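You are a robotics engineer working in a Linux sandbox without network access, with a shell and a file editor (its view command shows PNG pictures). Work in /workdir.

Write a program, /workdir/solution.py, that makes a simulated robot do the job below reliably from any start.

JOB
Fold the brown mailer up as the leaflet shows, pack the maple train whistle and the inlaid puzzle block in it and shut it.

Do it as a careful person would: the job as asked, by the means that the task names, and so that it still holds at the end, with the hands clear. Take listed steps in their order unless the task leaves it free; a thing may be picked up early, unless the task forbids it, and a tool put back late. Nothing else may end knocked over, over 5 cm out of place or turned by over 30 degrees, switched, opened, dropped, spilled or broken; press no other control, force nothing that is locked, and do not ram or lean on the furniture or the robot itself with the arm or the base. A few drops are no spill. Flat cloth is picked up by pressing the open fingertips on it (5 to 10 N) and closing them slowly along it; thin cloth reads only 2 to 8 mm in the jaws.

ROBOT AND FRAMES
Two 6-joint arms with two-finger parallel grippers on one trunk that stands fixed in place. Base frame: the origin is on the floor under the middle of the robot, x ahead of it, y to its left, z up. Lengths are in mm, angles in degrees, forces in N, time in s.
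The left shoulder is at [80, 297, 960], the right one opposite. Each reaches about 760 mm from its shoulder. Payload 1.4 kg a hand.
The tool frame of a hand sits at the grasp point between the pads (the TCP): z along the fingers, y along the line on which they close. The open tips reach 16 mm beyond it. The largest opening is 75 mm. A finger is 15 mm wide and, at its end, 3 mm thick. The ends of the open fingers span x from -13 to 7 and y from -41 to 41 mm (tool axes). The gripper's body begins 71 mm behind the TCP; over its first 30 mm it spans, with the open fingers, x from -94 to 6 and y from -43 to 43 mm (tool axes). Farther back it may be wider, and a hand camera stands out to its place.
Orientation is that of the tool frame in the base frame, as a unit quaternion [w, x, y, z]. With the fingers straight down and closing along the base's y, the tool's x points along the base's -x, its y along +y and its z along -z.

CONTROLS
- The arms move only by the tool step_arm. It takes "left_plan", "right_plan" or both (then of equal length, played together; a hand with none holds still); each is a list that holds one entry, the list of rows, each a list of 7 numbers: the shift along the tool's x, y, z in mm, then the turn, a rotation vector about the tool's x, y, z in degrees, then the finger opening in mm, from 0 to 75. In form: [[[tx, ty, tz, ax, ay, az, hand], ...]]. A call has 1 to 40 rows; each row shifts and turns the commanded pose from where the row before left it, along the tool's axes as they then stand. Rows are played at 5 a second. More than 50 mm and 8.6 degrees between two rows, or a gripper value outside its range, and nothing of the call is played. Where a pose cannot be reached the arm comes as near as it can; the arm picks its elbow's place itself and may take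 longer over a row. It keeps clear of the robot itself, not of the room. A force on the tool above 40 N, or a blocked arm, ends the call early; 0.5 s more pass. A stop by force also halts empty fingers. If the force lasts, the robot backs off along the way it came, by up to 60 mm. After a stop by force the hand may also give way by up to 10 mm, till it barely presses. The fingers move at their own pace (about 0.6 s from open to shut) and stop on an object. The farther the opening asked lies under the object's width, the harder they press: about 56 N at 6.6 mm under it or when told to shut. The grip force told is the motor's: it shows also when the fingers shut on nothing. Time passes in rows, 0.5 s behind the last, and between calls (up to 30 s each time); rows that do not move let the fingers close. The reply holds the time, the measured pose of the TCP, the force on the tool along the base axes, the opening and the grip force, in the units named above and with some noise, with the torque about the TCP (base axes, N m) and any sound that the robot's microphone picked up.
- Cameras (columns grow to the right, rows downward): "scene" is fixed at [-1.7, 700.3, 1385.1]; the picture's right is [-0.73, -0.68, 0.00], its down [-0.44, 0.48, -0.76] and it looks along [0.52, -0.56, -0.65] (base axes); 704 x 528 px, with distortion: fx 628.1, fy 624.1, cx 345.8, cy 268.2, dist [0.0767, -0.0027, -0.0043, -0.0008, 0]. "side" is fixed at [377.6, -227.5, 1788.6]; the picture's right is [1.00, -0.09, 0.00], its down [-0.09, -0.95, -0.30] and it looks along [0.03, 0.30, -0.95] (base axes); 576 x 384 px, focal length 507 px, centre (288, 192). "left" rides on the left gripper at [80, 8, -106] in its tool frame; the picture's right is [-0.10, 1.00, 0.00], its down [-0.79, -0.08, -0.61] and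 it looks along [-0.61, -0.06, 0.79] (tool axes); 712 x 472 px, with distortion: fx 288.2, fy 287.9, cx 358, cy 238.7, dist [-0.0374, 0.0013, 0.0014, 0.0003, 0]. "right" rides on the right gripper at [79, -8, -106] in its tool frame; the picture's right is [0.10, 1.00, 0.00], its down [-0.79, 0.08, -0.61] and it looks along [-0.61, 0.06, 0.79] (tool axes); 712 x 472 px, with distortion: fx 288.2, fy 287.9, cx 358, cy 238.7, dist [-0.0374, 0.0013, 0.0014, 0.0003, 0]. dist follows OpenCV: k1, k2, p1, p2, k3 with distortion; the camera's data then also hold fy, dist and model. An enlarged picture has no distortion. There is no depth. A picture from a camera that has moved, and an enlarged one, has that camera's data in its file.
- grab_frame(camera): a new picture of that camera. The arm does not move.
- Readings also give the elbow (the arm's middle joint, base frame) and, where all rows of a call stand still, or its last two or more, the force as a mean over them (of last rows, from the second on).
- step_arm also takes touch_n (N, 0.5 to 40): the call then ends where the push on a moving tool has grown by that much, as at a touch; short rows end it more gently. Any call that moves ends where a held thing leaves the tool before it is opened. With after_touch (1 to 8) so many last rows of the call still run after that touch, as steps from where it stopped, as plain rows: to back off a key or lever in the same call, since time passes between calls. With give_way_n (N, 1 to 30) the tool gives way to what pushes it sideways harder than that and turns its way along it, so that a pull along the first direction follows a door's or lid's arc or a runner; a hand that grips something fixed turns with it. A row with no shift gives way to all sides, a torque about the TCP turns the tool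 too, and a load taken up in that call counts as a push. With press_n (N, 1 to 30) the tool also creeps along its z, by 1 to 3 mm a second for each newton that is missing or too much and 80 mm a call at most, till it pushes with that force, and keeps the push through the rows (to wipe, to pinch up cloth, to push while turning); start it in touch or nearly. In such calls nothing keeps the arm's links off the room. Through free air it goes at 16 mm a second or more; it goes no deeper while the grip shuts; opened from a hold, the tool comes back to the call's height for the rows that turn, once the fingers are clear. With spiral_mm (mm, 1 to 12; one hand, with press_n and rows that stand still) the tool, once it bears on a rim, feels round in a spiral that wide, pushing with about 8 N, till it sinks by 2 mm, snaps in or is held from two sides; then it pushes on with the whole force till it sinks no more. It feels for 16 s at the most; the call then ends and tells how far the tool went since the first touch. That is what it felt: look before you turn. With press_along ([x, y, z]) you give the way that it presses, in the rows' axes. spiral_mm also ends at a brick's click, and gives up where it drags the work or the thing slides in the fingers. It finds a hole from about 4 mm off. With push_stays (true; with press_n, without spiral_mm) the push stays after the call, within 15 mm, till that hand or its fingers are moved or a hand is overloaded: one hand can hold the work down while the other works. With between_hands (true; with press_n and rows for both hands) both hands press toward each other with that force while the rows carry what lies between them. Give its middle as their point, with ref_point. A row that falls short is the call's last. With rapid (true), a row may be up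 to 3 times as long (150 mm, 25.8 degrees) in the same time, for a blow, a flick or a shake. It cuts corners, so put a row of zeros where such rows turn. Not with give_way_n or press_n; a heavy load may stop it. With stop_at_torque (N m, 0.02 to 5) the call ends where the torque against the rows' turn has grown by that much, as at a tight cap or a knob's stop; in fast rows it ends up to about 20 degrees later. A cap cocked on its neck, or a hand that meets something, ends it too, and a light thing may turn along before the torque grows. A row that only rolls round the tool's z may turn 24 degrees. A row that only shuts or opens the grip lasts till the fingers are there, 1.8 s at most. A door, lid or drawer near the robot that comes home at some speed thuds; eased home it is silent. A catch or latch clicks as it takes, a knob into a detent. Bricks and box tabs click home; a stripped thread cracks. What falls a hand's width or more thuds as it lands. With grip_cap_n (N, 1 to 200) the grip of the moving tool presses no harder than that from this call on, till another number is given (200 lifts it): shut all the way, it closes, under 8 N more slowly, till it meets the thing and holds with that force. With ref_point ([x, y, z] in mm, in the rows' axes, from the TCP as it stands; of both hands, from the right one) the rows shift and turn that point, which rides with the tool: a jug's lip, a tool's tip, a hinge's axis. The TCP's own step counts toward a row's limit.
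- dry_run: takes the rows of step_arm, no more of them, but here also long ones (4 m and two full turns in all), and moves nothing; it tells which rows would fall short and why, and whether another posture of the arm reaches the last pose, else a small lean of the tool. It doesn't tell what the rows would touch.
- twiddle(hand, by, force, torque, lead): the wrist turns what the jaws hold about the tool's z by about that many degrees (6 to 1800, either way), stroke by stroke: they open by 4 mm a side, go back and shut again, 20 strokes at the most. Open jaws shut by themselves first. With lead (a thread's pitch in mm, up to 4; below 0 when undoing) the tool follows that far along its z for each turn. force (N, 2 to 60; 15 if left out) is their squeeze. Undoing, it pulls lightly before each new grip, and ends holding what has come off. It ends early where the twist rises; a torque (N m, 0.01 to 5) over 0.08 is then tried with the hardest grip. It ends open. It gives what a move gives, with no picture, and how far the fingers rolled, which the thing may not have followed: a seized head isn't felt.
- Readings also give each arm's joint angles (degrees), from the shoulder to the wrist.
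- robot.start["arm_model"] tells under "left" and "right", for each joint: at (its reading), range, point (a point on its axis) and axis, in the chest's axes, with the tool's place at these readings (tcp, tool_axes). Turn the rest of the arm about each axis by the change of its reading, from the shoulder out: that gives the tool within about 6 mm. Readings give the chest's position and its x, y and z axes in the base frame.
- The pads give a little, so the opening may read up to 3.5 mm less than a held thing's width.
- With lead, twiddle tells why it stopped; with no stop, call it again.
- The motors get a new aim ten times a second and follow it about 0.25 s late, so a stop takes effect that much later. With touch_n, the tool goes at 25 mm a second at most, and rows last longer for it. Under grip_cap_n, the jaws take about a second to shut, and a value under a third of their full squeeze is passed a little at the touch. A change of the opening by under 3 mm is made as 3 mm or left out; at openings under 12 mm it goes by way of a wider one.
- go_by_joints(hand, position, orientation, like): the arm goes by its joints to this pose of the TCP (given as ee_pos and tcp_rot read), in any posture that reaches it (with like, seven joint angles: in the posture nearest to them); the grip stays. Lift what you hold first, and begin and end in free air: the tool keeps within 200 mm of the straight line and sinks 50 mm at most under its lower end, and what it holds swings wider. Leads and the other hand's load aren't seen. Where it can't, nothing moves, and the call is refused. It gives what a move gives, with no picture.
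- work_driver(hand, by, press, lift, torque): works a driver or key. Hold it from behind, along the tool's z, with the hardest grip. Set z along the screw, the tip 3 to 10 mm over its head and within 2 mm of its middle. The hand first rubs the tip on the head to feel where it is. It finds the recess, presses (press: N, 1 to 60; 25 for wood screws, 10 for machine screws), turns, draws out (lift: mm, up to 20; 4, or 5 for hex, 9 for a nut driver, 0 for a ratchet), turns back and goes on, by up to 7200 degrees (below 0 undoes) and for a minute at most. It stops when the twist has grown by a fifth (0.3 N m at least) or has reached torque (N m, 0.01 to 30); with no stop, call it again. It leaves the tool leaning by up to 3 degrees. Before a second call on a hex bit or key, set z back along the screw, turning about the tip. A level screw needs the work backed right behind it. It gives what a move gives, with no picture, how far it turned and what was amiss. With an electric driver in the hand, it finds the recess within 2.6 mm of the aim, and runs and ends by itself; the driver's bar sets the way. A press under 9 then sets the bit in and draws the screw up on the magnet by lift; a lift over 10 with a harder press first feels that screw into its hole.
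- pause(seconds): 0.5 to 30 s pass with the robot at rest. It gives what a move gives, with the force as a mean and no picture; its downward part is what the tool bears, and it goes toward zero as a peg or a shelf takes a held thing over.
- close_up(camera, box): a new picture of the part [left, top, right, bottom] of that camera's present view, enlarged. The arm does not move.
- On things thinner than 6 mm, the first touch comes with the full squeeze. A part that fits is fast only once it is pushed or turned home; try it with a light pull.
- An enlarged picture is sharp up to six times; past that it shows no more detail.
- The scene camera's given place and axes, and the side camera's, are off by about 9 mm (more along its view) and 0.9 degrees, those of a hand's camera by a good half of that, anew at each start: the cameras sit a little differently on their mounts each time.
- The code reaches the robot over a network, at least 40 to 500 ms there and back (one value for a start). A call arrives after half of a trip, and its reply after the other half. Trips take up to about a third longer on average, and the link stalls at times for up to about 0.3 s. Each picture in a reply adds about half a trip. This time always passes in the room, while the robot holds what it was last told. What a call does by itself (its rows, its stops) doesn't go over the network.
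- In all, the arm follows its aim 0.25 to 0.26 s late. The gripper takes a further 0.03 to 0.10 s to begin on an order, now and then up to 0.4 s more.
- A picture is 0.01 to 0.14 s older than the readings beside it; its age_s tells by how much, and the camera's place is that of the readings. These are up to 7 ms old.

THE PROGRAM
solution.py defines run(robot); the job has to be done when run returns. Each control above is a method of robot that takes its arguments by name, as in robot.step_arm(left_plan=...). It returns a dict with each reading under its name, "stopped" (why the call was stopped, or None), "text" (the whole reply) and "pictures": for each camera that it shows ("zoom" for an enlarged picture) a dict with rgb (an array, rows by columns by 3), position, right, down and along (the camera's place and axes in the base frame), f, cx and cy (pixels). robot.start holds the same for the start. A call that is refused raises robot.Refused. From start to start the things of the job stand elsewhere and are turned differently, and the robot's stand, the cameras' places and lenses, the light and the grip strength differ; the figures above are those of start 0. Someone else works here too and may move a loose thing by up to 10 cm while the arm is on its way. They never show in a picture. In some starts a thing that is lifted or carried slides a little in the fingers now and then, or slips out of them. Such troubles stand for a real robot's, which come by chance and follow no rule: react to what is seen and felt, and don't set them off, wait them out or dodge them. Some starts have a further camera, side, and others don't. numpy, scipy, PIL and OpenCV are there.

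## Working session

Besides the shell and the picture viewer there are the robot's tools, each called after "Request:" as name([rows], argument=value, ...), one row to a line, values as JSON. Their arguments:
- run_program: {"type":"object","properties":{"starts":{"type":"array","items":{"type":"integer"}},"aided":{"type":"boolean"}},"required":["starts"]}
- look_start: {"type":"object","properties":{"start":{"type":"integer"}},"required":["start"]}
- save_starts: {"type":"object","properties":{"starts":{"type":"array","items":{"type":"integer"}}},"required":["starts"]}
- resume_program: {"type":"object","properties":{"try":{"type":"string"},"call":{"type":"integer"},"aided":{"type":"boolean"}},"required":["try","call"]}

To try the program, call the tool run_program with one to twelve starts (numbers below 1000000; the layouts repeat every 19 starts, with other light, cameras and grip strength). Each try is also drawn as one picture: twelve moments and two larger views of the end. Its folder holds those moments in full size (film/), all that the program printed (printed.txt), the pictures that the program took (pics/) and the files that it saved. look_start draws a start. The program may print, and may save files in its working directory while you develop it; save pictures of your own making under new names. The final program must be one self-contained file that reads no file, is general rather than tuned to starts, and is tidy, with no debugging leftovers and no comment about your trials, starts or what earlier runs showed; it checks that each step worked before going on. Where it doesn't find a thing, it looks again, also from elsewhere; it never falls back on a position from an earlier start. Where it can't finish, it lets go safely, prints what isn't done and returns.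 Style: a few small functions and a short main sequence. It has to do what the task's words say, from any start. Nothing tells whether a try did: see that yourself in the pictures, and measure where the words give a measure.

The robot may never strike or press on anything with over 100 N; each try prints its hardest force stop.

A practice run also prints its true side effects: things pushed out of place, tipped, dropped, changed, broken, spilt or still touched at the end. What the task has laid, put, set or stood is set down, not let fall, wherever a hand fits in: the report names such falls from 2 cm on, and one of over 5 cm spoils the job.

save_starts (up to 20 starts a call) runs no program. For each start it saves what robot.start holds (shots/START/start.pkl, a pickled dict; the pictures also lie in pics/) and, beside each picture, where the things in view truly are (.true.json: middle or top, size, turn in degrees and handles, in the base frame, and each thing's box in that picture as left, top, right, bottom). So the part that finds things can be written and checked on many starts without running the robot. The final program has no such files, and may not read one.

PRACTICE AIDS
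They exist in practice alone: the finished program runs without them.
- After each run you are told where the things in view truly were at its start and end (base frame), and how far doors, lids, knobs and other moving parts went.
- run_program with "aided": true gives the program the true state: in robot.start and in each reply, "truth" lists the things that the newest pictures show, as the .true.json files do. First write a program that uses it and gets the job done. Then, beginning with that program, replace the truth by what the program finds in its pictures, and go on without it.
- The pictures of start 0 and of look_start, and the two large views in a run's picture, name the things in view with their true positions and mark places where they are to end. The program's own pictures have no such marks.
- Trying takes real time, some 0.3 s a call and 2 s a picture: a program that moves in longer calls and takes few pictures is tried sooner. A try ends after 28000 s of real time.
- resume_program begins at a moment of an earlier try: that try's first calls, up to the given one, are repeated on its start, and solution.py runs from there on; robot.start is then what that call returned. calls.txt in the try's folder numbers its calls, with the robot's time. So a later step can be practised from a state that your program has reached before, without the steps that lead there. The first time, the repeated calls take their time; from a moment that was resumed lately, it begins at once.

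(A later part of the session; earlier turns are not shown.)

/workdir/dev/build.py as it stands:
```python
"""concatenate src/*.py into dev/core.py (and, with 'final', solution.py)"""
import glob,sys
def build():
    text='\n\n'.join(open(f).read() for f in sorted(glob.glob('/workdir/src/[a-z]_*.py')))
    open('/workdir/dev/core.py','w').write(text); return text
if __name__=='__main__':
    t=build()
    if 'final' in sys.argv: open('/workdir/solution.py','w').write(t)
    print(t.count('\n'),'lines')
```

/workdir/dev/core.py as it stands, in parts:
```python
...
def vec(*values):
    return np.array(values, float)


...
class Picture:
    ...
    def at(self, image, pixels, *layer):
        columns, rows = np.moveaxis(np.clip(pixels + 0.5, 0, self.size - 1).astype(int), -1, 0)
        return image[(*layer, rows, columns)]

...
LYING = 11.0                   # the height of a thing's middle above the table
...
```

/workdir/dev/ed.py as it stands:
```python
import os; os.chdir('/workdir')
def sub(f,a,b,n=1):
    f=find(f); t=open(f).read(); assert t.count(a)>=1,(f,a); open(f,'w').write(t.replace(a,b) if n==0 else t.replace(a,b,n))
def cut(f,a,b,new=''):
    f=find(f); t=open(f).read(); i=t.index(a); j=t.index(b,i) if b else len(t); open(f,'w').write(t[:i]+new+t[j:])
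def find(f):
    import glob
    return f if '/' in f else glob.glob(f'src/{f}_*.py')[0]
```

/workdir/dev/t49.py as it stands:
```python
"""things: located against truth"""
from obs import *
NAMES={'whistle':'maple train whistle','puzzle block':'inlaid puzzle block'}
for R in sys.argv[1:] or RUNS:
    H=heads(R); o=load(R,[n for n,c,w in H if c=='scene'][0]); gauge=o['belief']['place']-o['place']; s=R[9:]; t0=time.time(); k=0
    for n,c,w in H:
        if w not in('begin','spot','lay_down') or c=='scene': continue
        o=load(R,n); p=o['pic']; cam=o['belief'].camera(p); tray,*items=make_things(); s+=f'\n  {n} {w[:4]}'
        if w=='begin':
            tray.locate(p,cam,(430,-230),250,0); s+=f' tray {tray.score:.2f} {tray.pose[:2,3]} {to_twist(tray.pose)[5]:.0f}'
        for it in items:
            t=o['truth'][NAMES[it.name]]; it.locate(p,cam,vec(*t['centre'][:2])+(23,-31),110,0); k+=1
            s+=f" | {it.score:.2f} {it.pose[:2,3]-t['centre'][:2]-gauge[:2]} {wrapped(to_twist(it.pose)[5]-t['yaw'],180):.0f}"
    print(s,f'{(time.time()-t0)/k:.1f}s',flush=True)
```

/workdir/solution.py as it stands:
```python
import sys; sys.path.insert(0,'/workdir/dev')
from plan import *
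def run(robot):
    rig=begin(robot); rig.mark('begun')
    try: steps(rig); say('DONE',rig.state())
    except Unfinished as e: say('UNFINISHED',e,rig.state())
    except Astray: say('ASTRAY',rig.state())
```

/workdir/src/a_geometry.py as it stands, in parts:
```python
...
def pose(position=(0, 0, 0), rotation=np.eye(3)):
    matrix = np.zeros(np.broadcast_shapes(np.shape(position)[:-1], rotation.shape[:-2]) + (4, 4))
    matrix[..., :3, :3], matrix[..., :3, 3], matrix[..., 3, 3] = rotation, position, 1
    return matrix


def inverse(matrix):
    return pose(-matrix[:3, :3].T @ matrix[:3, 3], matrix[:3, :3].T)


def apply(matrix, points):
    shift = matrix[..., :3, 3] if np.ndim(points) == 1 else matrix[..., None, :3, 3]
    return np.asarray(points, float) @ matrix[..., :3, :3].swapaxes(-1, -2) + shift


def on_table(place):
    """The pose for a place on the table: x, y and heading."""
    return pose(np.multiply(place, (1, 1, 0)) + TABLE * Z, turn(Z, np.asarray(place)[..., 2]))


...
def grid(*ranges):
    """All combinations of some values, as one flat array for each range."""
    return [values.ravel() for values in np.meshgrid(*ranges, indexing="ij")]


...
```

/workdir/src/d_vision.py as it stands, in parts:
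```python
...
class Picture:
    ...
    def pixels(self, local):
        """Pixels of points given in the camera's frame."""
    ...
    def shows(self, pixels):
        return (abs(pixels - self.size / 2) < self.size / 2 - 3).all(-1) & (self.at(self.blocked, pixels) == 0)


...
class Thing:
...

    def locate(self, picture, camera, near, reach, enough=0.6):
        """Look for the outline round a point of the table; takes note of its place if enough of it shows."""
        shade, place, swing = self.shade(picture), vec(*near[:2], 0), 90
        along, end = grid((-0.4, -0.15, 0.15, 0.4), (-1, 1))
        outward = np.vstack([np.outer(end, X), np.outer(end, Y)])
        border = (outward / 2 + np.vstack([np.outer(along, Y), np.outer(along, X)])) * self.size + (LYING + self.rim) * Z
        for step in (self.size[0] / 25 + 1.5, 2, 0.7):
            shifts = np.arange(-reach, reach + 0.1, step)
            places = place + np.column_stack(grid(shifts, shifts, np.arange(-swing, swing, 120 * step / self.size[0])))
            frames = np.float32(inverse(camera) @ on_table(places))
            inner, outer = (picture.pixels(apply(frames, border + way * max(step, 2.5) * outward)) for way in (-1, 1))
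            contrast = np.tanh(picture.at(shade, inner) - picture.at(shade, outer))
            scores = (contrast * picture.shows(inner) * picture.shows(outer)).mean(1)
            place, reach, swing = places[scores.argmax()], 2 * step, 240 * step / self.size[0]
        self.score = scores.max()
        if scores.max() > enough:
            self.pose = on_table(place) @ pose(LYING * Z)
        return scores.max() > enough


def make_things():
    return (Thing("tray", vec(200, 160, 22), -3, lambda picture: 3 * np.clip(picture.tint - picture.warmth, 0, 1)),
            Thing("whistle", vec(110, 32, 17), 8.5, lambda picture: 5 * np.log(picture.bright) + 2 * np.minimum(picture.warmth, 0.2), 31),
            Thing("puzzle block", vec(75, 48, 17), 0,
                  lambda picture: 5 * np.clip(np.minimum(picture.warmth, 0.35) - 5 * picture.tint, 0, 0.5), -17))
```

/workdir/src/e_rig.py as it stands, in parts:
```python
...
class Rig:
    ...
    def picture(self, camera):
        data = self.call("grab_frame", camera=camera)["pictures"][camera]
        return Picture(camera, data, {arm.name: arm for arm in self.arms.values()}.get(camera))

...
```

View /workdir/my/m.png

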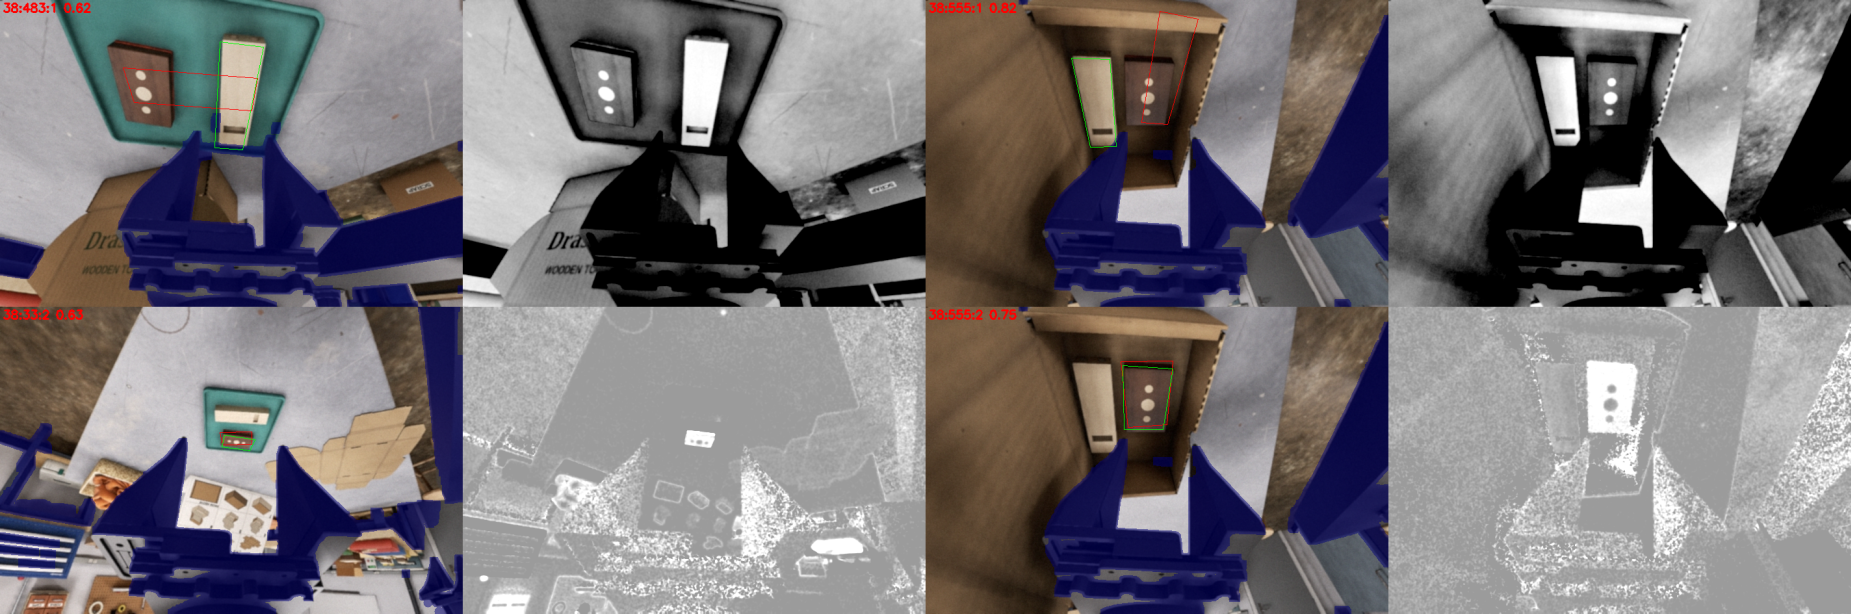

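```bash
cd /workdir/dev; cat > /tmp/e1.py <<'EOF'
from ed import *
cut('d','    def locate(','def make_things','''    def locate(self, picture, camera, near, reach, enough=0.55):
        """Look for the outline round a point of the table; takes note of its place if enough of it shows."""
        shade, place, swing = self.shade(picture), vec(*near[:2], 0), 90
        sides = [(out, along * share) for out, along in ((X, Y), (-X, Y), (Y, X), (-Y, X))
                 for share in np.linspace(-0.38, 0.38, int(2 + 6 * along @ self.size / self.size[0]))]
        outward, along = np.transpose(sides, (1, 0, 2))
        border = (outward / 2 + along) * self.size + (LYING + self.rim) * Z
        for step in (self.size[0] / 25 + 1.5, 2, 0.7):
            shifts = np.arange(-reach, reach + 0.1, step)
            places = place + np.column_stack(grid(shifts, shifts, np.arange(-swing, swing, 120 * step / self.size[0])))
            frames = np.float32(inverse(camera) @ on_table(places))
            inner, outer = (picture.pixels(apply(frames, border + way * max(step, 2.5) * outward)) for way in (-1, 1))
            inside = picture.at(shade, inner)
            contrast = np.tanh(np.minimum(inside, np.quantile(inside, 0.35, 1)[:, None]) - picture.at(shade, outer))
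            scores = (contrast * picture.shows(inner)).mean(1)
            place, reach, swing = places[scores.argmax()], 2 * step, 240 * step / self.size[0]
        self.score = scores.max()
        if scores.max() > enough:
            self.pose = on_table(place) @ pose(LYING * Z)
        return scores.max() > enough


''')
sub('d','5 * np.log(picture.bright) + 2 * np.minimum(picture.warmth, 0.2)','3 * np.log(picture.bright + 20) + np.minimum(picture.warmth, 0.2)')
EOF
python3 - < /tmp/e1.py; python3 build.py; sed -i 's/110,0)/110,-1)/; s/250,0)/250,-1)/' t49.py;  python3 t49.py
```

```text
1766 lines
38
  31 begi tray 0.75 [ 473. -128.] 40 | 0.95 [-3.2 -8.3] 1 | 0.74 [-6.1 -9.6] 3
  33 begi tray 0.62 [ 470.4 -134.8] 40 | 0.87 [ -6.  -11.5] 1 | 0.45 [ -4.  -11.4] -2
  483 spot | 0.99 [ 1.3 -5.7] 2 | 0.96 [-3.5 -0.4] 2
  499 lay_ | 0.95 [ 2.  -5.1] 0 | 0.09 [87.9 27.1] 47
  515 spot | 0.42 [ 61.6 -12.1] 51 | 0.97 [-3.6  0.2] 1
  537 spot | 0.43 [ 61.6 -10.8] 49 | 0.94 [-4.2  0.9] 0
  555 lay_ | 0.98 [-2.6 -3.7] -1 | 0.81 [-3.5 -3.9] 2 0.3s
41
  28 begi tray 0.88 [ 483.2 -138.8] -59 | 0.88 [ 0.  -6.9] 0 | 0.83 [ 0.  -6.9] 1
  30 begi tray 0.81 [ 483.9 -142.9] -60 | 0.89 [ 1.9 -8.8] -1 | 0.86 [ 6.7 -5. ] 2
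  437 spot | 0.98 [-0.8 -2.2] -1 | 0.94 [ 4.7 -4.3] 0
  455 lay_ | 0.94 [ 1.9 -2.2] -0 | 0.04 [111.5  55.7] 74
  467 spot | 0.41 [106.7 -34. ] 15 | 0.92 [-0.4 -2.4] 0
  486 lay_ | 0.94 [-0.1 -2.9] -2 | 0.78 [-2.3 -3.7] 1 0.3s
43
  31 begi tray 0.35 [ 530.1 -187. ] 76 | 0.79 [32.  13.5] 4 | 0.77 [45.9 17. ] 6
  33 begi tray 0.36 [ 546.3 -235.8] -12 | 0.72 [77.4  1. ] 5 | 0.50 [67.7 16.3] 6 0.4s
44
  33 begi tray 0.71 [ 578.8 -350.5] 17 | 0.90 [-1.9 -3.5] -0 | 0.39 [-6.1 -6. ] 5
  35 begi tray 0.91 [ 577.5 -352.6] 16 | 0.86 [-2.6 -5.4] 1 | 0.94 [ 4.8 -4. ] 0
  472 spot | 0.98 [-3.2 -3.5] -0 | 0.94 [-4.2  1.8] 1
  490 lay_ | 0.97 [ 1.3 -0.8] -1 | 0.00 [ -99.9 -153.9] -33
  505 spot | 0.29 [-68.8 -34.4] 58 | 0.95 [-3.5 -2.2] 0
  526 spot | 0.28 [  46.5 -151.8] 38 | 0.99 [-2.9 -1.5] -1
  550 spot | 0.15 [-69.5  10.9] 88 | 0.42 [-13.1   0.4] -1
  566 spot | 0.27 [ -19.9 -140. ] -73 | 0.36 [-14.4   3.6] 0 0.2s
45
  33 begi tray 0.41 [ 277.7 -259.7] -52 | 0.21 [54.3  0.9] -79 | 0.49 [-2.6 -4.8] 0
  35 begi tray 0.48 [ 277.  -260.3] -51 | 0.61 [ 0.6 -2.9] 0 | 0.53 [ 1.4 -3.6] 2
  548 spot | 1.00 [-0.8 -1.5] 1 | 0.94 [ 4.8 -2.8] 1
  563 lay_ | 0.91 [ 1.8 -2.2] 1 | 0.01 [43.6  5. ] 65
  578 spot | 0.36 [-73.   12.8] 13 | 0.98 [ 2.2 -1. ] 0
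  590 lay_ | 0.93 [ 0.4 -3. ] 1 | 0.75 [-1.2 -4.3] 0 0.3s
46
  32 begi tray 0.87 [ 475.7 -115. ] -45 | 0.93 [-5.9 -4.1] 2 | 0.84 [-7.5 -4. ] 2
  34 begi tray 0.81 [ 474.4 -120.5] -45 | 0.95 [-6.  -8.7] 0 | 0.87 [-1.  -2.2] -1 0.4s
48
  28 begi tray 0.78 [ 504.2 -152.5] 38 | 0.68 [-1.5 -4.2] 1 | 0.84 [-0.3 -5.6] 3
  30 begi tray 0.82 [ 503.5 -155.8] 37 | 0.58 [-0.7 -6.9] -1 | 0.70 [ 4.  -2.3] 2
  494 spot | 0.98 [ 1.2 -3. ] -0 | 0.95 [-3.5 -4.1] -0
  509 lay_ | 0.92 [ 2.5 -1.6] 0 | 0.08 [79.4 53.7] 41
  525 spot | 0.40 [ 28.2 -96.1] 50 | 0.91 [-0.9 -0.8] -1
  544 lay_ | 0.91 [ 2.  -0.9] -1 | 0.77 [-0.5 -3. ] 2 0.3s
50
  31 begi tray 0.86 [ 379.3 -182.3] -46 | 1.00 [-4.  -5.6] -0 | 0.99 [-3.7 -5. ] 1
  33 begi tray 0.78 [ 377.3 -184.9] -45 | 0.98 [-4.7 -8.2] -1 | 0.89 [-0.1 -3.5] 2
  491 spot | 0.86 [ 0.7 -2.2] -0 | 0.75 [ -3.1 -19.1] 1
  504 lay_ | 0.95 [-1.4 -4.9] -1 | 0.11 [  94.2 -130.3] 54
  516 spot | 0.12 [-11.8  81.1] 31 | 0.88 [-0.3  1.7] 3
  533 lay_ | 0.82 [-1.3 -2.9] 1 | 0.78 [1.6 4.1] 1 0.3s
51
  31 begi tray 0.81 [ 455.3 -154.4] -46 | 0.96 [-7.8 -6.8] 0 | 0.95 [-7.4 -9.2] 1
  33 begi tray 0.63 [ 451.4 -162.5] -47 | 0.95 [-11.8 -13.3] 0 | 0.78 [-11.2 -16.4] -2
  520 spot | 0.98 [-5.9 -5.5] 1 | 0.97 [-6.5 -4.7] 0
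  535 lay_ | 0.96 [ 0.7 -4.9] 0 | 0.04 [51.  75.6] 23
  548 spot | 0.35 [-61. -56.] 55 | 0.98 [-4. -4.] 0
  562 lay_ | 0.99 [-1.2 -2.2] -1 | 0.72 [-1.5 -4.2] -1 0.3s
53
  33 begi tray 0.85 [ 422.2 -319.3] 33 | 0.92 [-2.8 -1.7] -1 | 0.96 [-2.5 -3. ] 1
  35 begi tray 0.66 [ 422.2 -321.3] 31 | 0.88 [-2.1 -4.3] 0 | 0.71 [ 0.8 -1.6] 1
  522 spot | 0.97 [-4.1 -3.7] 1 | 0.92 [ -4.4 -10. ] 1
  547 spot | 0.99 [-2.1 -2.9] -0 | 0.92 [-10.1  -2.8] 1
  562 lay_ | 0.95 [ 2.4 -0.3] 1 | 0.00 [-100.1 -154. ] -48
  577 spot | 0.30 [  59.4 -103.7] 71 | 0.99 [-4.9 -1.6] 1
  595 lay_ | 0.82 [-0.1  1.1] 1 | 0.79 [0.9 3.5] 1 0.3s
55
  30 begi tray 0.82 [ 517.7 -156.5] 59 | 0.95 [-4.7 -7. ] 1 | 0.76 [-2.8 -4.9] 2
  32 begi tray 0.71 [ 515. -162.] 58 | 0.87 [ -7.4 -10.2] 1 | 0.79 [-3.6 -8.3] 1
  550 spot | 0.99 [-4.  -4.4] 1 | 0.97 [-0.3 -3.7] 1
  566 lay_ | 0.97 [ 3.8 -2.4] 1 | 0.04 [103.2  26.6] 39
  580 spot | 0.19 [ 113.8 -101.3] 87 | 0.96 [ 1.1 -5.7] 2
  596 lay_ | 1.00 [ 0.5 -3.1] -0 | 0.80 [-0.5 -2.4] -0 0.3s
56
  34 begi tray 0.74 [ 382.2 -271.8] -30 | 0.99 [-2.  -3.5] 1 | 0.98 [-1.6 -3. ] -0
  36 begi tray 0.66 [ 381.3 -273.8] -30 | 0.96 [-2.1 -4.2] 2 | 0.96 [-2.3 -5.5] -0
  481 spot | 0.99 [-4.1 -2.3] -0 | 0.98 [-0.3  1.7] 1
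  495 lay_ | 0.96 [ 1.9 -3.7] -0 | 0.01 [-23.8 -20.8] 50
  510 spot | 0.07 [-15.8 -25.1] -6 | 0.98 [-3.  -2.8] -1
  525 lay_ | 0.98 [ 0.7 -3.6] -2 | 0.80 [-0.5 -2.3] 1 0.3s
```

```bash
cd /workdir/runs; grep -n -A28 -- '--- pack puzzle' 062_start44/log.txt | cut -c1-220 | head -64; grep -h '^pack' 062_*/log.txt | cut -c1-60; grep -h '\] grip\|\] laid' 062_*/log.txt | cut -c1-70
```

```text
178:--- pack puzzle block
179-pack right [ 1.  9.  3. -2.] 11.706769290382287
180-[512] grip r[ 423.1 -221.3   20.9] F[2 1 2] w0/39  | [374.  63. -30.] z741 t0
181-[521] t=1586 seen  | [374.  63. -30.] z741 t0 [ 33.1 -13.2  11. ]
182:--- pack puzzle block
183-pack right [ 4. -2.  2.  0.] 24.018088304723804
184-!! reach 527 (-2, 0, 'right', [4.0, 76.0, 28.0, 62.0, 97.0, -102.0])
185-[533] grip r[ 452.  -198.4   24.7] F[-2 -2  1] w0/38  | [374.  63. -30.] z741 t0
186-[543] t=1646 seen  | [374.  63. -30.] z741 t0 [ 33.1 -13.2  11. ]
187:--- pack puzzle block
188-pack right [-21. -45.   3.  -2.] 23328.2737426417
189-!! ITEM MOVED [-11.7  10.4   0.    0.    0.    1. ]
190-[559] t=1697 seen  | [374.  63. -30.] z741 t0 [ 33.1 -13.2  11. ]
191:--- pack puzzle block
192-pack right [-21. -46.   3.  -2.] 23328.573693438855
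193-!! reach 567 (-16, 0, 'right', [4.0, 83.0, 14.0, 83.0, 90.0, -102.0])
194-!! reach 572 (-16, 0, 'right', [4.0, 86.0, 14.0, 80.0, 90.0, -102.0])
195-   >> 572 stopped in row 5 (right hand): the arm was blocked (hand on something outside); the commanded pose is now the measured one
196-!! reach 573 (-16, 0, 'right', [4.0, 86.0, 14.0, 80.0, 90.0, -102.0])
197-   >> 573 stopped in row 25 (right hand): the arm was blocked (hand on something outside); the commanded pose is now the measured one
198-!! reach 574 (-16, 0, 'right', [4.0, 86.0, 14.0, 80.0, 90.0, -102.0])
199-[574] grip r[ 362.5 -249.1   -1.6] F[ 1 -4 28] w0/40  | [374.  63. -30.] z741 t0
200-!! reach 575 (-16, 0, 'right', [4.0, 86.0, 14.0, 80.0, 90.0, -102.0])
201-   >> 575 stopped in row 4 (right hand): the arm was blocked (hand on something outside); the commanded pose is now the measured one
202-!! reach 576 (-16, 0, 'right', [4.0, 86.0, 14.0, 80.0, 90.0, -102.0])
203-   >> 576 stopped in row 20 (right hand): the arm was blocked (hand on something outside); the commanded pose is now the measured one
204-!! reach 577 (-16, 0, 'right', [3.0, 81.0, 14.0, 85.0, 90.0, -104.0])
205-resync right [-0.2  0.5  0.4 -0.2 -0.3 -0.1]
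206-[587] t=1779 seen  | [374.  63. -30.] z741 t0 [ 33.1 -13.2  11. ]
207-UNFINISHED the puzzle block is not in the mailer  | [374.  63. -30.] z741 t0
pack right [ 3. -2.  2. -0.] 15.256861936661043
pack right [13. 13.  4. -1.] 8.853270182917878
pack right [11. 11.  4. -1.] 8.335724225415737
pack right [29. 15. -2. -1.] 8.204659144311501
pack right [14. 16.  5.  1.] 4.122873526951938
pack right [ 1.  1. -1. -2.] 12.056866361528046
pack right [ 1.  9.  3. -2.] 11.706769290382287
pack right [ 4. -2.  2.  0.] 24.018088304723804
pack right [-21. -45.   3.  -2.] 23328.2737426417
pack right [-21. -46.   3.  -2.] 23328.573693438855
pack right [35.  0. -1.  0.] 10.831273043542385
pack right [25. 15.  4. -4.] 10.433327587226206
pack right [6. 6. 0. 1.] 15.388969652331266
pack right [11. 11.  4. -3.] 14.516667255851381
pack left [ 3. 11.  1. -0.] 7.44144386247093
pack right [44. 15.  6. -2.] 4.200663741535466
pack right [37. 15.  1. -1.] 6.225055623000449
pack right [18. 16.  4.  1.] 2.986955230345676
pack right [36. 15. -1. -1.] 23.27260497257563
pack right [-4. -4. -1. -2.] 22.248152496073615
pack right [-1. -1.  0. -2.] 18.780767245170736
pack right [30. 15. -0. -1.] 17.688252572085027
pack right [10.  8.  5. -2.] 18.62608972879307
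pack right [45. 15. -1.  1.] 6.60205758707235
pack right [33. 16.  5. -2.] 3.6127893533691084
[488] grip r[ 144.  -160.3    8.7] F[ 0 -1  1] w31/56  | [385.  57. -2
[496] laid r[31.5 -7.  16. ] F[-1 -1  3] w31/55  | [385.  57. -25.] z7
[522] grip r[184.2 -79.5  19.6] F[1 1 2] w0/41  | [385.  57. -25.] z74
[544] grip r[181.3 -86.   11.4] F[0 0 2] w47/56  | [385.  57. -25.] z7
[552] laid r[-15.6 -22.2  16.4] F[0 0 3] w47/55  | [385.  57. -25.] z7
[444] grip r[ 149.8 -111.2   13.9] F[-1 -1  2] w31/51  | [385.  77. -2
[452] laid r[34.1 -4.4 19. ] F[-1 -1  3] w31/51  | [385.  77. -29.] z7
[474] grip r[ 224.  -155.7   12.9] F[-1 -2  1] w47/51  | [385.  77. -2
[483] laid r[-15.8 -23.4  16.7] F[1 4 4] w47/51  | [385.  77. -29.] z7
[478] grip r[ 360.7 -283.3   12.2] F[-1 -1  2] w31/56  | [374.  63. -3
[487] laid r[ 30.6 -15.2  20.7] F[-1 -1  5] w31/56  | [374.  63. -30.]
[512] grip r[ 423.1 -221.3   20.9] F[2 1 2] w0/39  | [374.  63. -30.] 
[533] grip r[ 452.  -198.4   24.7] F[-2 -2  1] w0/38  | [374.  63. -30
[574] grip r[ 362.5 -249.1   -1.6] F[ 1 -4 28] w0/40  | [374.  63. -30
[552] grip r[  27.6 -316.9    9.3] F[-1  0  2] w31/58  | [385.  66. -3
[560] laid r[33.3 -6.3 18.8] F[0 0 2] w31/58  | [385.  66. -30.] z741 
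[582] grip r[ 107.2 -349.4    6.4] F[0 0 1] w47/58  | [385.  66. -30.]
[587] laid r[-17.6 -24.9  15.9] F[ 0 -1  1] w47/58  | [385.  66. -30.]
[499] grip r[228.9 -88.9   7.5] F[1 1 1] w31/57  | [387.  67. -29.] z7
[506] laid r[31.3 -7.  20.4] F[0 0 2] w31/57  | [387.  67. -29.] z741 
[532] grip r[ 195.1 -167.2   11.3] F[-1 -1  2] w47/57  | [387.  67. -2
[541] laid r[-14.6 -22.   18.8] F[ 0 -1  2] w47/57  | [387.  67. -29.]
[495] grip l[  91.4 -211.5   11.7] F[0 0 2] w32/56  | [377.  85. -29.]
[501] laid l[29.   8.5 14.1] F[-1  0  1] w32/56  | [378.  84. -29.] z7
[522] grip r[ 177.2 -238.7   10.5] F[1 0 2] w47/56  | [378.  84. -29.]
[530] laid r[-16.7 -25.4  24.7] F[ 0 -2  6] w47/57  | [378.  84. -29.]
[527] grip r[ 224.8 -170.5   10.9] F[-1 -1  2] w31/58  | [379.  72. -2
[532] laid r[32.2 -5.6 20. ] F[-1  1  5] w31/59  | [379.  72. -28.] z7
[551] grip r[ 139.8 -144.2    7.4] F[-1 -1  1] w47/59  | [379.  72. -2
[559] laid r[-19.5 -22.4  16.6] F[0 0 1] w47/59  | [379.  72. -28.] z7
[526] grip r[ 248.5 -265.4    6.7] F[-1  0  2] w31/56  | [377.  63. -3
[552] grip r[ 258.  -262.    12.8] F[1 1 2] w31/54  | [377.  63. -30.]
[559] laid r[31.  -7.9 19.6] F[ 0 -2  3] w31/54  | [377.  63. -30.] z7
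[584] grip r[ 216.7 -342.1   14.1] F[0 0 1] w47/55  | [377.  63. -30.]
[592] laid r[-14.9 -22.6  22.7] F[1 3 3] w47/53  | [377.  63. -30.] z7
[554] grip r[ 231.4 -184.6    7.3] F[1 0 2] w31/52  | [378.  68. -29.]
[563] laid r[32.5 -7.3 16.2] F[-1 -2  3] w31/52  | [378.  68. -29.] z7
[584] grip r[235.8 -98.1   8.8] F[ 0 -1  2] w47/52  | [379.  68. -29.]
[593] laid r[-17.1 -21.   21.1] F[ 0 -1  1] w47/52  | [379.  68. -29.]
[485] grip r[ 116.8 -295.7    6.5] F[1 1 2] w31/59  | [379.  68. -28.]
[492] laid r[32.3 -9.1 14. ] F[0 0 1] w31/59  | [379.  68. -28.] z741 
[514] grip r[ 202.6 -299.5    6.6] F[-1  0  1] w47/59  | [379.  68. -2
[522] laid r[-14.9 -22.6  13.6] F[0 0 0] w47/58  | [379.  68. -28.] z7
```

```bash
cd /workdir/runs; awk '/--- fold_side/{f=1} f' 062_start46/log.txt | cut -c1-200 | head -70; for r in 38 41; do awk '/MARK placed/{f=1} f' 062_start$r/log.txt | cut -c1-170; done
```

```text
--- fold_side left
[353] t=1188 seen F=85 B=75 Lf=89 Lb=88 Rf=96 Rb=91 | [387. 249.   1.] z741 t0
pinch left [28.  6.  7.  0.  7.] 1.9
[362] shut l[40.5 96.2 38.3] F[-2  0  1] w2/60 F=85 B=75 Lf=89 Lb=89 Rf=96 Rb=91 | [387. 249.   1.] z741 t0
[363] beyond l[33.  95.6 31.7] F[-3 -1  6] w2/59 F=85 B=92 Lf=89 Lb=90 Rf=96 Rb=91 | [389. 248.   1.] z742 t0
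[366] away l[ 5.9 97.  65.4] F[ 3  0 -1] w32/0 F=85 B=86 Lf=89 Lb=88 Rf=96 Rb=91 | [389. 248.   1.] z741 t0
side [13. 12. 13. 14. 23. 30. 17. 12. 16. 13. 11. 13. 13. 12. 12. 12. 12. 20.] 3.159805258995907
[375] under l[ -0.9 208.4  10.2] F[ 2  2 -1] w0/45 F=86 B=85 Lf=89 Lb=88 RO=7 Rf=96 Rb=91 | [378. 245.   3.] z757 t8
[377] over l[-2.3 80.1 56. ] F[0 1 2] w57/0 F=87 B=85 LO=90 LT=72 LI=12 Lf=90 Lb=90 Rf=96 Rb=91 | [381. 246.   2.] z741 t0
[378] shut l[-4.1 95.7  5.2] F[-3 -1  4] w8/59 r[-70.9 -30.8  33. ] F[-2 -4  5] w2/59 F=86 B=86 LO=90 LT=68 LI=112 Lf=90 Lb=90 Rf=96 Rb=91 | [382. 247.   2.] z741 t0
MARK squeezed left 378 t=1237 F=86 B=86 LO=90 LT=68 LI=112 Lf=90 Lb=90 Rf=96 Rb=91 | [382. 247.   2.] z741 t0 03:56
latch room 27
[379] lean 0 l[-4.9 95.5  5. ] F[1 0 4] w8/59 F=86 B=86 LO=90 LT=68 LI=112 Lf=90 Lb=90 Rf=96 Rb=91 | [382. 247.   2.] z741 t0
latch room 26
[380] lean 4 l[-5.1 94.4  4.5] F[4 4 7] w8/59 F=86 B=86 LO=90 LT=70 LI=111 Lf=90 Lb=90 Rf=96 Rb=91 | [382. 247.   2.] z741 t0
latch room 26
[381] lean 8 l[-5.6 93.5  3.9] F[ 2 10 12] w9/59 F=86 B=86 LO=90 LT=71 LI=109 Lf=90 Lb=90 Rf=96 Rb=91 | [382. 247.   2.] z742 t0
latch room 26
[382] lean 12 l[-6.4 92.5  3.3] F[ 1 17 18] w10/59 F=86 B=86 LO=90 LT=73 LI=107 Lf=90 Lb=90 Rf=96 Rb=91 | [382. 246.   2.] z741 t0
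latch room 26
[383] lean 16 l[-6.2 92.9  3.2] F[-3 21 24] w13/60 F=87 B=86 LO=90 LT=75 LI=106 Lf=90 Lb=90 Rf=96 Rb=91 | [382. 246.   2.] z741 t0
latch room 15
[384] lean 20 l[-5.9 94.3  3.1] F[-7 20 26] w18/59 F=87 B=86 LO=90 LT=75 LI=105 Lf=90 Lb=90 Rf=96 Rb=91 | [382. 245.   2.] z741 t0
latch room 4
[385] lean 24 l[-6.7 95.1  2.1] F[-8 20 28] w22/59 F=87 B=86 LO=91 LT=75 LI=105 Lf=90 Lb=90 Rf=96 Rb=91 | [383. 245.   2.] z741 t0
[387] out l[-4.6 96.2 79.1] F[ 0  0 -2] w28/0 F=86 B=83 LO=52 LT=50 LI=65 Lf=89 Lb=87 Rf=96 Rb=91 | [382. 247.   2.] z741 t0
[392] t=1270 seen F=86 B=83 LO=52 LT=50 LI=65 Lf=89 Lb=87 Rf=96 Rb=91 | [382. 247.   2.] z741 t0
--- fold_side left
side [15. 23. 14. 13. 14. 14. 13. 12. 16. 16. 13. 10. 10.  9.  9.  9.  9. 13.] 3.059466519010046
[400] under l[ -7.3 113.2  60.4] F[ 2  2 -1] w62/0 F=86 B=83 LO=52 LT=50 LI=65 Lf=89 Lb=87 Rf=96 Rb=91 | [382. 248.   2.] z741 t0
[402] over l[-6.8 83.6 55.8] F[2 2 1] w57/0 F=86 B=83 LO=78 LT=49 LI=65 Lf=89 Lb=88 Rf=96 Rb=91 | [382. 248.   2.] z741 t0
[403] shut l[-7.2 82.6 20. ] F[-6 -5 17] w45/54 r[-64.3 -27.6  32.9] F[0 0 5] w2/59 F=86 B=88 LO=86 LT=-6 LI=135 Lf=89 Lb=89 Rf=96 Rb=91 | [383. 248.   2.] z741 t0
MARK squeezed left 403 t=1290 F=86 B=88 LO=86 LT=-6 LI=135 Lf=89 Lb=89 Rf=96 Rb=91 | [383. 248.   2.] z741 t0 03:56
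latch room 29
[404] lean 0 l[-7.7 83.1 16.9] F[-2 -5 13] w44/57 F=86 B=88 LO=87 LT=-4 LI=136 Lf=89 Lb=89 Rf=96 Rb=91 | [383. 248.   2.] z742 t0
latch room 29
   >> 405 stopped in row 4 (left hand): the held thing left the tool; the commanded pose is now the measured one
[407] out l[-9.6 96.3 86.7] F[ 0  0 -2] w28/0 F=86 B=84 LO=52 LT=23 LI=78 Lf=89 Lb=88 Rf=96 Rb=91 | [381. 253.   2.] z744 t1
resync left [ 0.3 -0.4  0.3 -0.   0.4  0.2]
[413] t=1314 seen F=86 B=84 LO=52 LT=23 LI=78 Lf=89 Lb=88 Rf=96 Rb=91 | [381. 252.   3.] z743 t1
--- fold_side left
side [15. 22. 13. 16. 12. 12. 16. 15. 14. 14. 12. 14. 13. 13. 13. 12. 13. 20.] 3.1804939694509353
[419] under l[ -6.1 112.7  55.8] F[ 1  2 -2] w62/0 F=86 B=84 LO=53 LT=24 LI=80 Lf=89 Lb=88 Rf=95 Rb=91 | [380. 251.   3.] z743 t1
[421] over l[-4.5 81.4 55.8] F[1 1 0] w57/0 F=86 B=84 LO=78 LT=24 LI=80 Lf=89 Lb=88 Rf=95 Rb=91 | [381. 251.   2.] z743 t1
[422] shut l[-0.2 77.7 18.4] F[-9 -4 20] w52/57 r[-61.4 -30.2  34.8] F[ 0  2 -1] w2/59 F=86 B=89 LO=83 LT=-6 LI=121 Lf=89 Lb=113 Rf=95 Rb=91 | [383. 249.   2.] z742 t0
MARK squeezed left 422 t=1332 F=86 B=89 LO=83 LT=-6 LI=121 Lf=89 Lb=113 Rf=95 Rb=91 | [383. 249.   2.] z742 t0 03:57
latch room 24
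[423] lean 0 l[-1.1 77.4 17.4] F[-4 -3 17] w51/56 F=86 B=89 LO=83 LT=-5 LI=122 Lf=89 Lb=111 Rf=95 Rb=91 | [383. 249.   2.] z742 t0
latch room 24
[424] lean 4 l[-1.  76.2 15.2] F[-3 -2 17] w51/53 F=86 B=92 LO=86 LT=-5 LI=122 Lf=89 Lb=117 LW=-3 Rf=95 Rb=91 | [383. 249.   2.] z742 t0
latch room 24
[425] lean 8 l[-1.3 74.6 13.8] F[-6  4 23] w51/52 F=86 B=92 LO=86 LI=121 Lf=89 Lb=115 LW=-4 Rf=95 Rb=91 | [383. 249.   2.] z741 t0
latch room 24
[426] lean 12 l[-2.  76.3 10.6] F[-7  7 25] w52/57 F=86 B=92 LO=87 LI=120 Lf=89 Lb=113 LW=-4 Rf=95 Rb=91 | [383. 249.   2.] z741 t0
latch room 24
[427] lean 16 l[-2.4 78.3  7.6] F[-7  9 26] w52/59 F=86 B=92 LO=88 LT=3 LI=120 Lf=89 Lb=110 LW=-5 Rf=95 Rb=91 | [383. 249.   2.] z741 t0
latch room 17
[428] lean 20 l[-1.9 80.4  6.8] F[-7  6 25] w52/59 F=86 B=87 LO=89 LT=6 LI=120 Lf=90 Lb=90 Rf=95 Rb=91 | [384. 249.   2.] z741 t0
latch room 6
[429] lean 24 l[-1.9 79.2  5.9] F[-9 14 32] w52/58 F=86 B=87 LO=90 LT=7 LI=119 Lf=90 Lb=90 Rf=95 Rb=91 | [384. 248.   2.] z741 t0
[431] out l[ -4.6 114.8  75. ] F[  3   0 -10] w44/55 F=86 B=87 LO=86 LT=-5 LI=134 Lf=89 Lb=89 Rf=95 Rb=91 | [381. 291.   5.] z801 t8
[436] t=1366 seen F=86 B=73 lid=-7 LO=46 LT=11 LI=78 Lf=87 Lb=86 Rf=95 Rb=90 | [382. 258.   3.] z746 t3
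UNFINISHED the left side wall does not stay folded F=86 B=73 lid=-7 LO=46 LT=11 LI=78 Lf=87 Lb=86 Rf=95 Rb=90 | [382. 258.   3.] z746 t3
MARK placed 581 t=1927  | [384.  87.   0.] z741 t0 04:01
pinch right [17. 16.  4.] 0.3
[590] shut r[ 61.1 -67.6 104.9] F[-1 -1  1] w2/56  | [384.  88.   0.] z742 t0
[594] t=1962 seen  | [384.  88.   0.] z741 t0 [35.  -1.9 11. ] [-17. -16.  11.]
pinch left [ 2. 12. 12. 17. 17. 17. 17. 17. 14.] 4.9
[601] shut l[ 62.2 111.  128.2] F[2 1 0] w2/56  | [385.  89.  -1.] z742 t0
[602] bend l[ 38.9  74.1 129.6] F[-1  3 -1] w2/56 r[ 60.5 -68.2 104.8] F[-1 -1  1] w2/56 LW=119 | [385.  89.   0.] z741 t0
[606] away l[  3.6  92.3 162.3] F[3 0 0] w32/0 LW=71 | [384.  90.   0.] z741 t0
[611] t=2036 seen LW=71 | [384.  90.   0.] z741 t0 [35.  -2.9 11. ] [-17. -17.  11.]
flatten [ 8. 22. 12.  8. 23. 23. 21. 19. 18.] 2.4033562846918075
[623] roll l[ 58.2  57.4 123. ] F[0 2 1] w5/56 r[ 61.9 -69.4 105.3] F[ 1 -2  0] w2/56 LW=172 | [385.  89.   1.] z742 t0
[626] away r[  62.8 -150.1  131.3] F[-1  0 -2] w32/0 LW=172 | [386.  86.   2.] z742 t0
[631] t=2107 seen LW=172 | [386.  83.   3.] z742 t0 [34.  -1.7 12. ] [-17.8 -16.1  12. ]
pinch right [24. 23. 17. 17. 17. 17. 17. 17. 14.] 4.5
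[638] shut r[  61.8 -111.8  127.9] F[-1 -1  0] w2/56 LW=172 | [386.  82.   3.] z742 t0
[639] bend r[ 41.1 -76.8 133.9] F[-1 -3  2] w2/56 l[ 59.4  58.9 122.3] F[1 1 0] w5/56 LW=172 RW=121 | [388.  83.   3.] z742 t1
[643] away r[  0.7 -95.6 153.6] F[3 2 0] w32/0 LW=172 RW=72 | [389.  83.   3.] z742 t0
[648] t=2183 seen LW=172 RW=72 | [389.  82.   4.] z742 t0 [33.9 -2.3 12. ] [-18.2 -16.8  12. ]
pinch right [18. 21. 15. 15. 15. 15. 15. 15.  4.] 2.3
[655] shut r[ 62.  -60.6 196. ] F[-2 -2  1] w2/56 LW=172 RW=72 | [389.  82.   4.] z742 t0
[656] bend r[ 41.9 -61.  178.8] F[-1  0  2] w2/56 l[ 60.2  59.7 122. ] F[0 1 0] w5/56 tuck=81 LW=172 RW=72 | [393.  82.   5.] z741 t0
[660] away r[ 19.9 -86.7 209.7] F[ 0  1 -2] w32/0 tuck=47 LW=172 RW=72 | [393.  83.   4.] z742 t0
[666] t=2260 seen tuck=47 LW=172 RW=72 | [391.  82.   4.] z742 t0 [33.9 -2.3 12. ] [-18.2 -16.8  12. ]
flatten [ 4.  8. 10.  8. 12.  8.  4.  1. -1.] 3.2017032058910164
[679] roll r[ 52.7 -60.9 123. ] F[-2 -3  2] w6/17 l[ 53.7  58.3 122. ] F[ 0  1 -1] w5/56 tuck=47 LW=172 RW=172 | [385.  80.   3.] z742 t0
[684] unrolled l[ 34.  121.8 157.3] F[-2 -1  0] w75/0 tuck=47 LW=104 RW=172 | [386.  84.   2.] z741 t0
[689] t=2335 seen tuck=47 LW=104 RW=172 | [386.  85.   2.] z741 t0 [33.9 -2.1 11. ] [-18.5 -16.4  11. ]
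MARK wings 689 t=2335 tuck=47 LW=104 RW=172 | [386.  85.   2.] z741 t0 04:06
close [ 3. 14. 18. 20. 15. 10.  8. 26. 28. 28. 29. 27. 28. 27. 24. 21.  6. 19. 17.  9. 48.] 4.113893648097791
[704] roll l[ 50.4   6.1 162.5] F[-2  1  7] w43/1 r[ 60.1 -55.6 128. ] F[ 1 -2 -3] w6/15 tuck=116 LW=104 RW=172 | [390.  86.   2.] z743 t1
[706] vee l[ 44.1   3.5 161. ] F[4 1 5] w35/5 r[ 58.7 -58.1 123.1] F[ 0 -1  0] w6/16 tuck=116 LW=104 RW=172 | [390.  88.   1.] z741 t0
[710] unrolled r[  28.8 -129.4  131.6] F[ 0  1 -2] w75/0 lid=12 tuck=115 LW=103 RW=101 | [388.  90.  -1.] z741 t0
back up [9. 4.] 0.4998872105463046
[715] close l[ 18.9   4.3 158. ] F[1 1 7] w21/4 r[ 63.3 -14.6  31.8] F[-3 -2  1] w0/41 lid=17 tuck=116 LW=103 RW=101 | [388.  90.  -1.] z741 t0
[716] close l[  7.9   4.6 151.9] F[1 1 9] w21/6 r[ 63.3 -14.6  31.8] F[-3 -1  1] w0/41 lid=24 tuck=116 LW=103 RW=101 | [388.  90.  -1.] z741 t0
[717] close l[-12.9   5.6 134.4] F[-1  1  7] w21/5 r[ 63.2 -14.5  31.8] F[-3 -1  1] w0/41 lid=41 tuck=114 LW=103 RW=101 | [388.  90.  -1.] z741 t0
[718] close l[-24.8   6.1 114.9] F[0 0 4] w21/6 r[ 64.3 -14.   31.8] F[-3 -1  1] w0/41 lid=56 tuck=107 LW=103 RW=101 | [392.  89.  -1.] z741 t0
[719] close l[-29.    5.2 105.5] F[-3  2  8] w21/4 r[ 66.3 -13.3  31.4] F[-3 -1  1] w0/42 lid=63 tuck=102 LW=103 RW=101 | [393.  89.  -1.] z741 t0
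[720] close l[-20.2  -4.3 103.4] F[-5  3 13] w21/7 r[ 76.  -15.1  29.6] F[-2 -2  1] w0/41 lid=65 tuck=101 LW=103 RW=101 | [403.  80.  -1.] z741 t0
[721] close l[-27.5  -2.2  69.1] F[-2  0  3] w20/3 r[ 77.3 -15.7  29.2] F[-1 -1  1] w0/41 lid=85 tuck=94 LW=103 RW=101 | [405.  80.  -1.] z741 t0
[722] close l[-47.6   4.4  75.4] F[-3  1  1] w50/0 r[ 71.6 -15.7  28.9] F[-2 -1  1] w0/41 lid=84 tuck=94 LW=103 RW=101 | [399.  83.  -2.] z741 t0
[723] close l[-49.7   5.4  71.3] F[-3  1  2] w50/0 r[ 71.5 -15.6  28.8] F[-2 -1  1] w0/41 lid=86 tuck=93 LW=103 RW=101 | [399.  83.  -2.] z741 t0
[724] close l[-50.6   6.5  60.3] F[-2  1 18] w49/0 r[ 71.5 -15.5  28.8] F[-1 -1  0] w0/41 lid=92 tuck=88 LW=103 RW=101 | [399.  83.  -2.] z741 t0
[725] close l[-42.7   1.5 122.2] F[ 0  0 -2] w50/0 r[ 70.9 -15.5  29. ] F[-2 -1  1] w0/41 lid=91 tuck=88 LW=103 RW=101 | [399.  83.  -2.] z741 t0
[735] t=2453 seen lid=91 tuck=88 LW=103 RW=101 | [391.  83.  -2.] z741 t0 [33.1 -1.8 11. ] [-19.4 -15.7  11. ]
DONE lid=91 tuck=88 LW=103 RW=101 | [391.  83.  -2.] z741 t0
MARK placed 515 t=1661  | [385.  94.   0.] z741 t0 03:59
pinch right [17. 16.  4.] 0.3
[523] shut r[ 60.8 -65.9 104.7] F[-2 -2  1] w2/51  | [388.  98.   0.] z741 t0
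[527] t=1693 seen  | [388.  99.   0.] z741 t0 [39. -6. 11.] [-15. -25.  11.]
pinch left [10. 17. 17. 18. 18. 18. 14.  9.  1.] 5.1
[536] shut l[ 57.4 114.8 124.4] F[1 1 0] w2/51  | [388.  99.   0.] z741 t0
[537] bend l[ 32.7  72.8 125.1] F[-1  3 -1] w2/51 r[ 57.8 -69.9 105. ] F[-1 -1  1] w2/51 LW=120 | [388.  99.   0.] z742 t0
[541] away l[ -0.1  95.8 161.9] F[3 0 0] w32/0 LW=71 | [387. 100.   0.] z742 t0
[546] t=1768 seen LW=71 | [387. 100.   0.] z742 t0 [39. -5. 12.] [-15. -25.  12.]
flatten [ 8. 22. 12.  8. 24. 23. 21. 19. 18.] 2.39689111941803
[558] roll l[ 54.1  58.4 119.6] F[-4  0  0] w6/51 r[ 59.2 -70.5 104.9] F[ 0 -1  0] w2/52 LW=172 | [388.  99.   1.] z742 t0
[561] away r[  56.2 -152.2  130.8] F[-1  1  0] w32/0 LW=172 | [390.  96.   3.] z742 t0
[566] t=1837 seen LW=172 | [391.  94.   3.] z742 t0 [38.8 -5.  12. ] [-15.3 -25.2  12. ]
pinch right [25. 23. 17. 17. 17. 17. 17. 17. 14.] 4.4
[574] shut r[  56.9 -112.6  127.5] F[-1 -1  1] w2/51 LW=172 | [391.  94.   3.] z742 t0
[575] bend r[ 38.  -74.9 131.4] F[ 0 -4  0] w2/51 l[ 54.7  59.8 119.8] F[-1  1 -1] w6/51 LW=172 RW=120 | [393.  94.   4.] z742 t0
[579] away r[ -5.5 -97.2 150.5] F[2 2 0] w32/0 LW=172 RW=71 | [394.  94.   4.] z742 t0
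[584] t=1914 seen LW=172 RW=71 | [393.  94.   4.] z742 t0 [38.7 -5.7 12. ] [-14.8 -25.   12. ]
pinch right [ 5. 12. 12. 15. 15. 14. 14. 14.  5.] 2.5
[593] shut r[ 57.5 -62.9 196.4] F[1 0 2] w2/51 LW=172 RW=71 | [393.  93.   4.] z742 t0
[594] bend r[ 40.4 -61.1 181. ] F[0 0 2] w2/51 l[ 58.5  62.  119.6] F[0 1 0] w6/51 tuck=80 LW=172 RW=71 | [399.  96.   4.] z742 t0
[598] away r[ 13.2 -81.3 217.2] F[ 1  0 -1] w32/0 tuck=47 LW=172 RW=71 | [398.  95.   4.] z742 t0
[604] t=1991 seen tuck=47 LW=172 RW=71 | [396.  94.   4.] z742 t0 [37.7 -5.6 12. ] [-15.8 -25.   12. ]
flatten [ 5.  9. 11.  8. 11.  8.  4.  1. -1.] 3.085882494029911
[616] roll r[ 52.8 -58.8 122.2] F[-2 -3  1] w7/17 l[ 51.4  58.4 119.9] F[-1  0  0] w5/52 tuck=47 LW=172 RW=172 | [394.  93.   4.] z742 t0
[621] unrolled l[ 32.2 121.1 155.7] F[-2 -1  0] w75/0 tuck=47 LW=104 RW=172 | [396.  95.   3.] z741 t0
[626] t=2064 seen tuck=47 LW=104 RW=172 | [396.  97.   3.] z741 t0 [37.7 -6.  11. ] [-17.3 -25.1  11. ]
MARK wings 626 t=2064 tuck=47 LW=104 RW=172 | [396.  97.   3.] z741 t0 04:04
close [ 8. 17. 22. 21. 15. 10.  8. 30. 31. 29. 29. 27. 28. 27. 25. 19.  5. 18. 17.  9. 48.] 3.8399659657186618
[639] roll l[ 47.1   4.4 164.2] F[-2  1  7] w44/2 r[ 57.1 -54.9 127. ] F[ 1 -1 -3] w6/16 lid=4 tuck=116 LW=103 RW=172 | [403.  98.   2.] z744 t1
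[641] vee l[ 39.8   2.7 161.9] F[1 1 4] w33/5 r[ 55.4 -56.9 121.9] F[-2 -2  0] w6/16 lid=4 tuck=116 LW=103 RW=172 | [403. 101.   1.] z741 t0
[645] unrolled r[  27.2 -126.4  129.7] F[-1  1 -1] w75/0 lid=11 tuck=115 LW=103 RW=104 | [401. 102.   0.] z741 t0
back up [9. 4.] 0.4837355148987016
[650] close l[ 17.4   4.2 157.3] F[2 1 6] w23/7 r[ 64.  -14.5  33.4] F[-4 -2  1] w0/39 lid=18 tuck=116 LW=103 RW=103 | [401. 102.   0.] z741 t0
[651] close l[  7.8   4.7 151.9] F[1 1 8] w23/5 r[ 64.  -14.4  33.4] F[-4 -2  1] w0/38 lid=24 tuck=116 LW=103 RW=103 | [401. 102.   0.] z741 t0
[652] close l[-11.7   4.9 135.7] F[0 1 7] w23/5 r[ 64.1 -14.2  33.3] F[-4 -2  1] w0/38 lid=39 tuck=114 LW=103 RW=103 | [401. 102.   0.] z741 t0
[653] close l[-27.3   5.7 113.9] F[-1  0  5] w23/5 r[ 66.7 -13.4  32.7] F[-2 -1  1] w0/39 lid=57 tuck=103 LW=103 RW=103 | [403. 100.   0.] z741 t0
[654] close l[-29.6   3.5 105.6] F[-3  2  6] w22/3 r[ 69.6 -13.1  32.1] F[-2 -1  1] w0/39 lid=63 tuck=100 LW=103 RW=103 | [406.  98.   0.] z741 t0
[655] close l[-22.9  -5.9 104. ] F[-5  3 13] w22/5 r[ 77.8 -15.8  30.5] F[-2 -2  1] w0/39 lid=65 tuck=99 LW=103 RW=103 | [413.  91.   2.] z741 t0
[656] close l[-11.7 -19.3 102.2] F[-9  4 16] w22/5 r[ 89.3 -18.9  30.8] F[ 1 -3  1] w0/39 lid=66 tuck=101 LW=103 RW=103 | [425.  81.   6.] z741 t0
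[657] close l[-40.4  -3.1  84.1] F[-2  1  2] w50/0 r[ 73.7 -15.6  30.3] F[-1 -1  1] w0/39 lid=75 tuck=69 LW=103 RW=103 | [410.  90.   1.] z741 t0
[658] close l[-42.7  -2.6  77.9] F[-2  0  2] w50/0 r[ 73.3 -15.6  30.2] F[-1 -1  0] w0/39 lid=81 tuck=69 LW=103 RW=103 | [410.  90.   1.] z741 t0
[659] close l[-45.7  -1.7  66.9] F[-3  2 17] w50/0 r[ 72.5 -15.1  30.5] F[-1 -1  1] w0/39 lid=87 tuck=46 LW=103 RW=103 | [409.  91.   1.] z741 t0
[660] close l[-43.2  -1.7 122.3] F[ 0  0 -2] w50/0 r[ 70.9 -14.9  30.4] F[-1 -1  1] w0/38 lid=55 tuck=55 LW=103 RW=103 | [404.  93.   1.] z741 t0
[670] t=2178 seen lid=50 tuck=55 LW=103 RW=103 | [400.  93.   1.] z741 t0 [37.9 -5.7 11. ] [-17.4 -25.7  11. ]
DONE lid=50 tuck=55 LW=103 RW=103 | [400.  93.   1.] z741 t0
```

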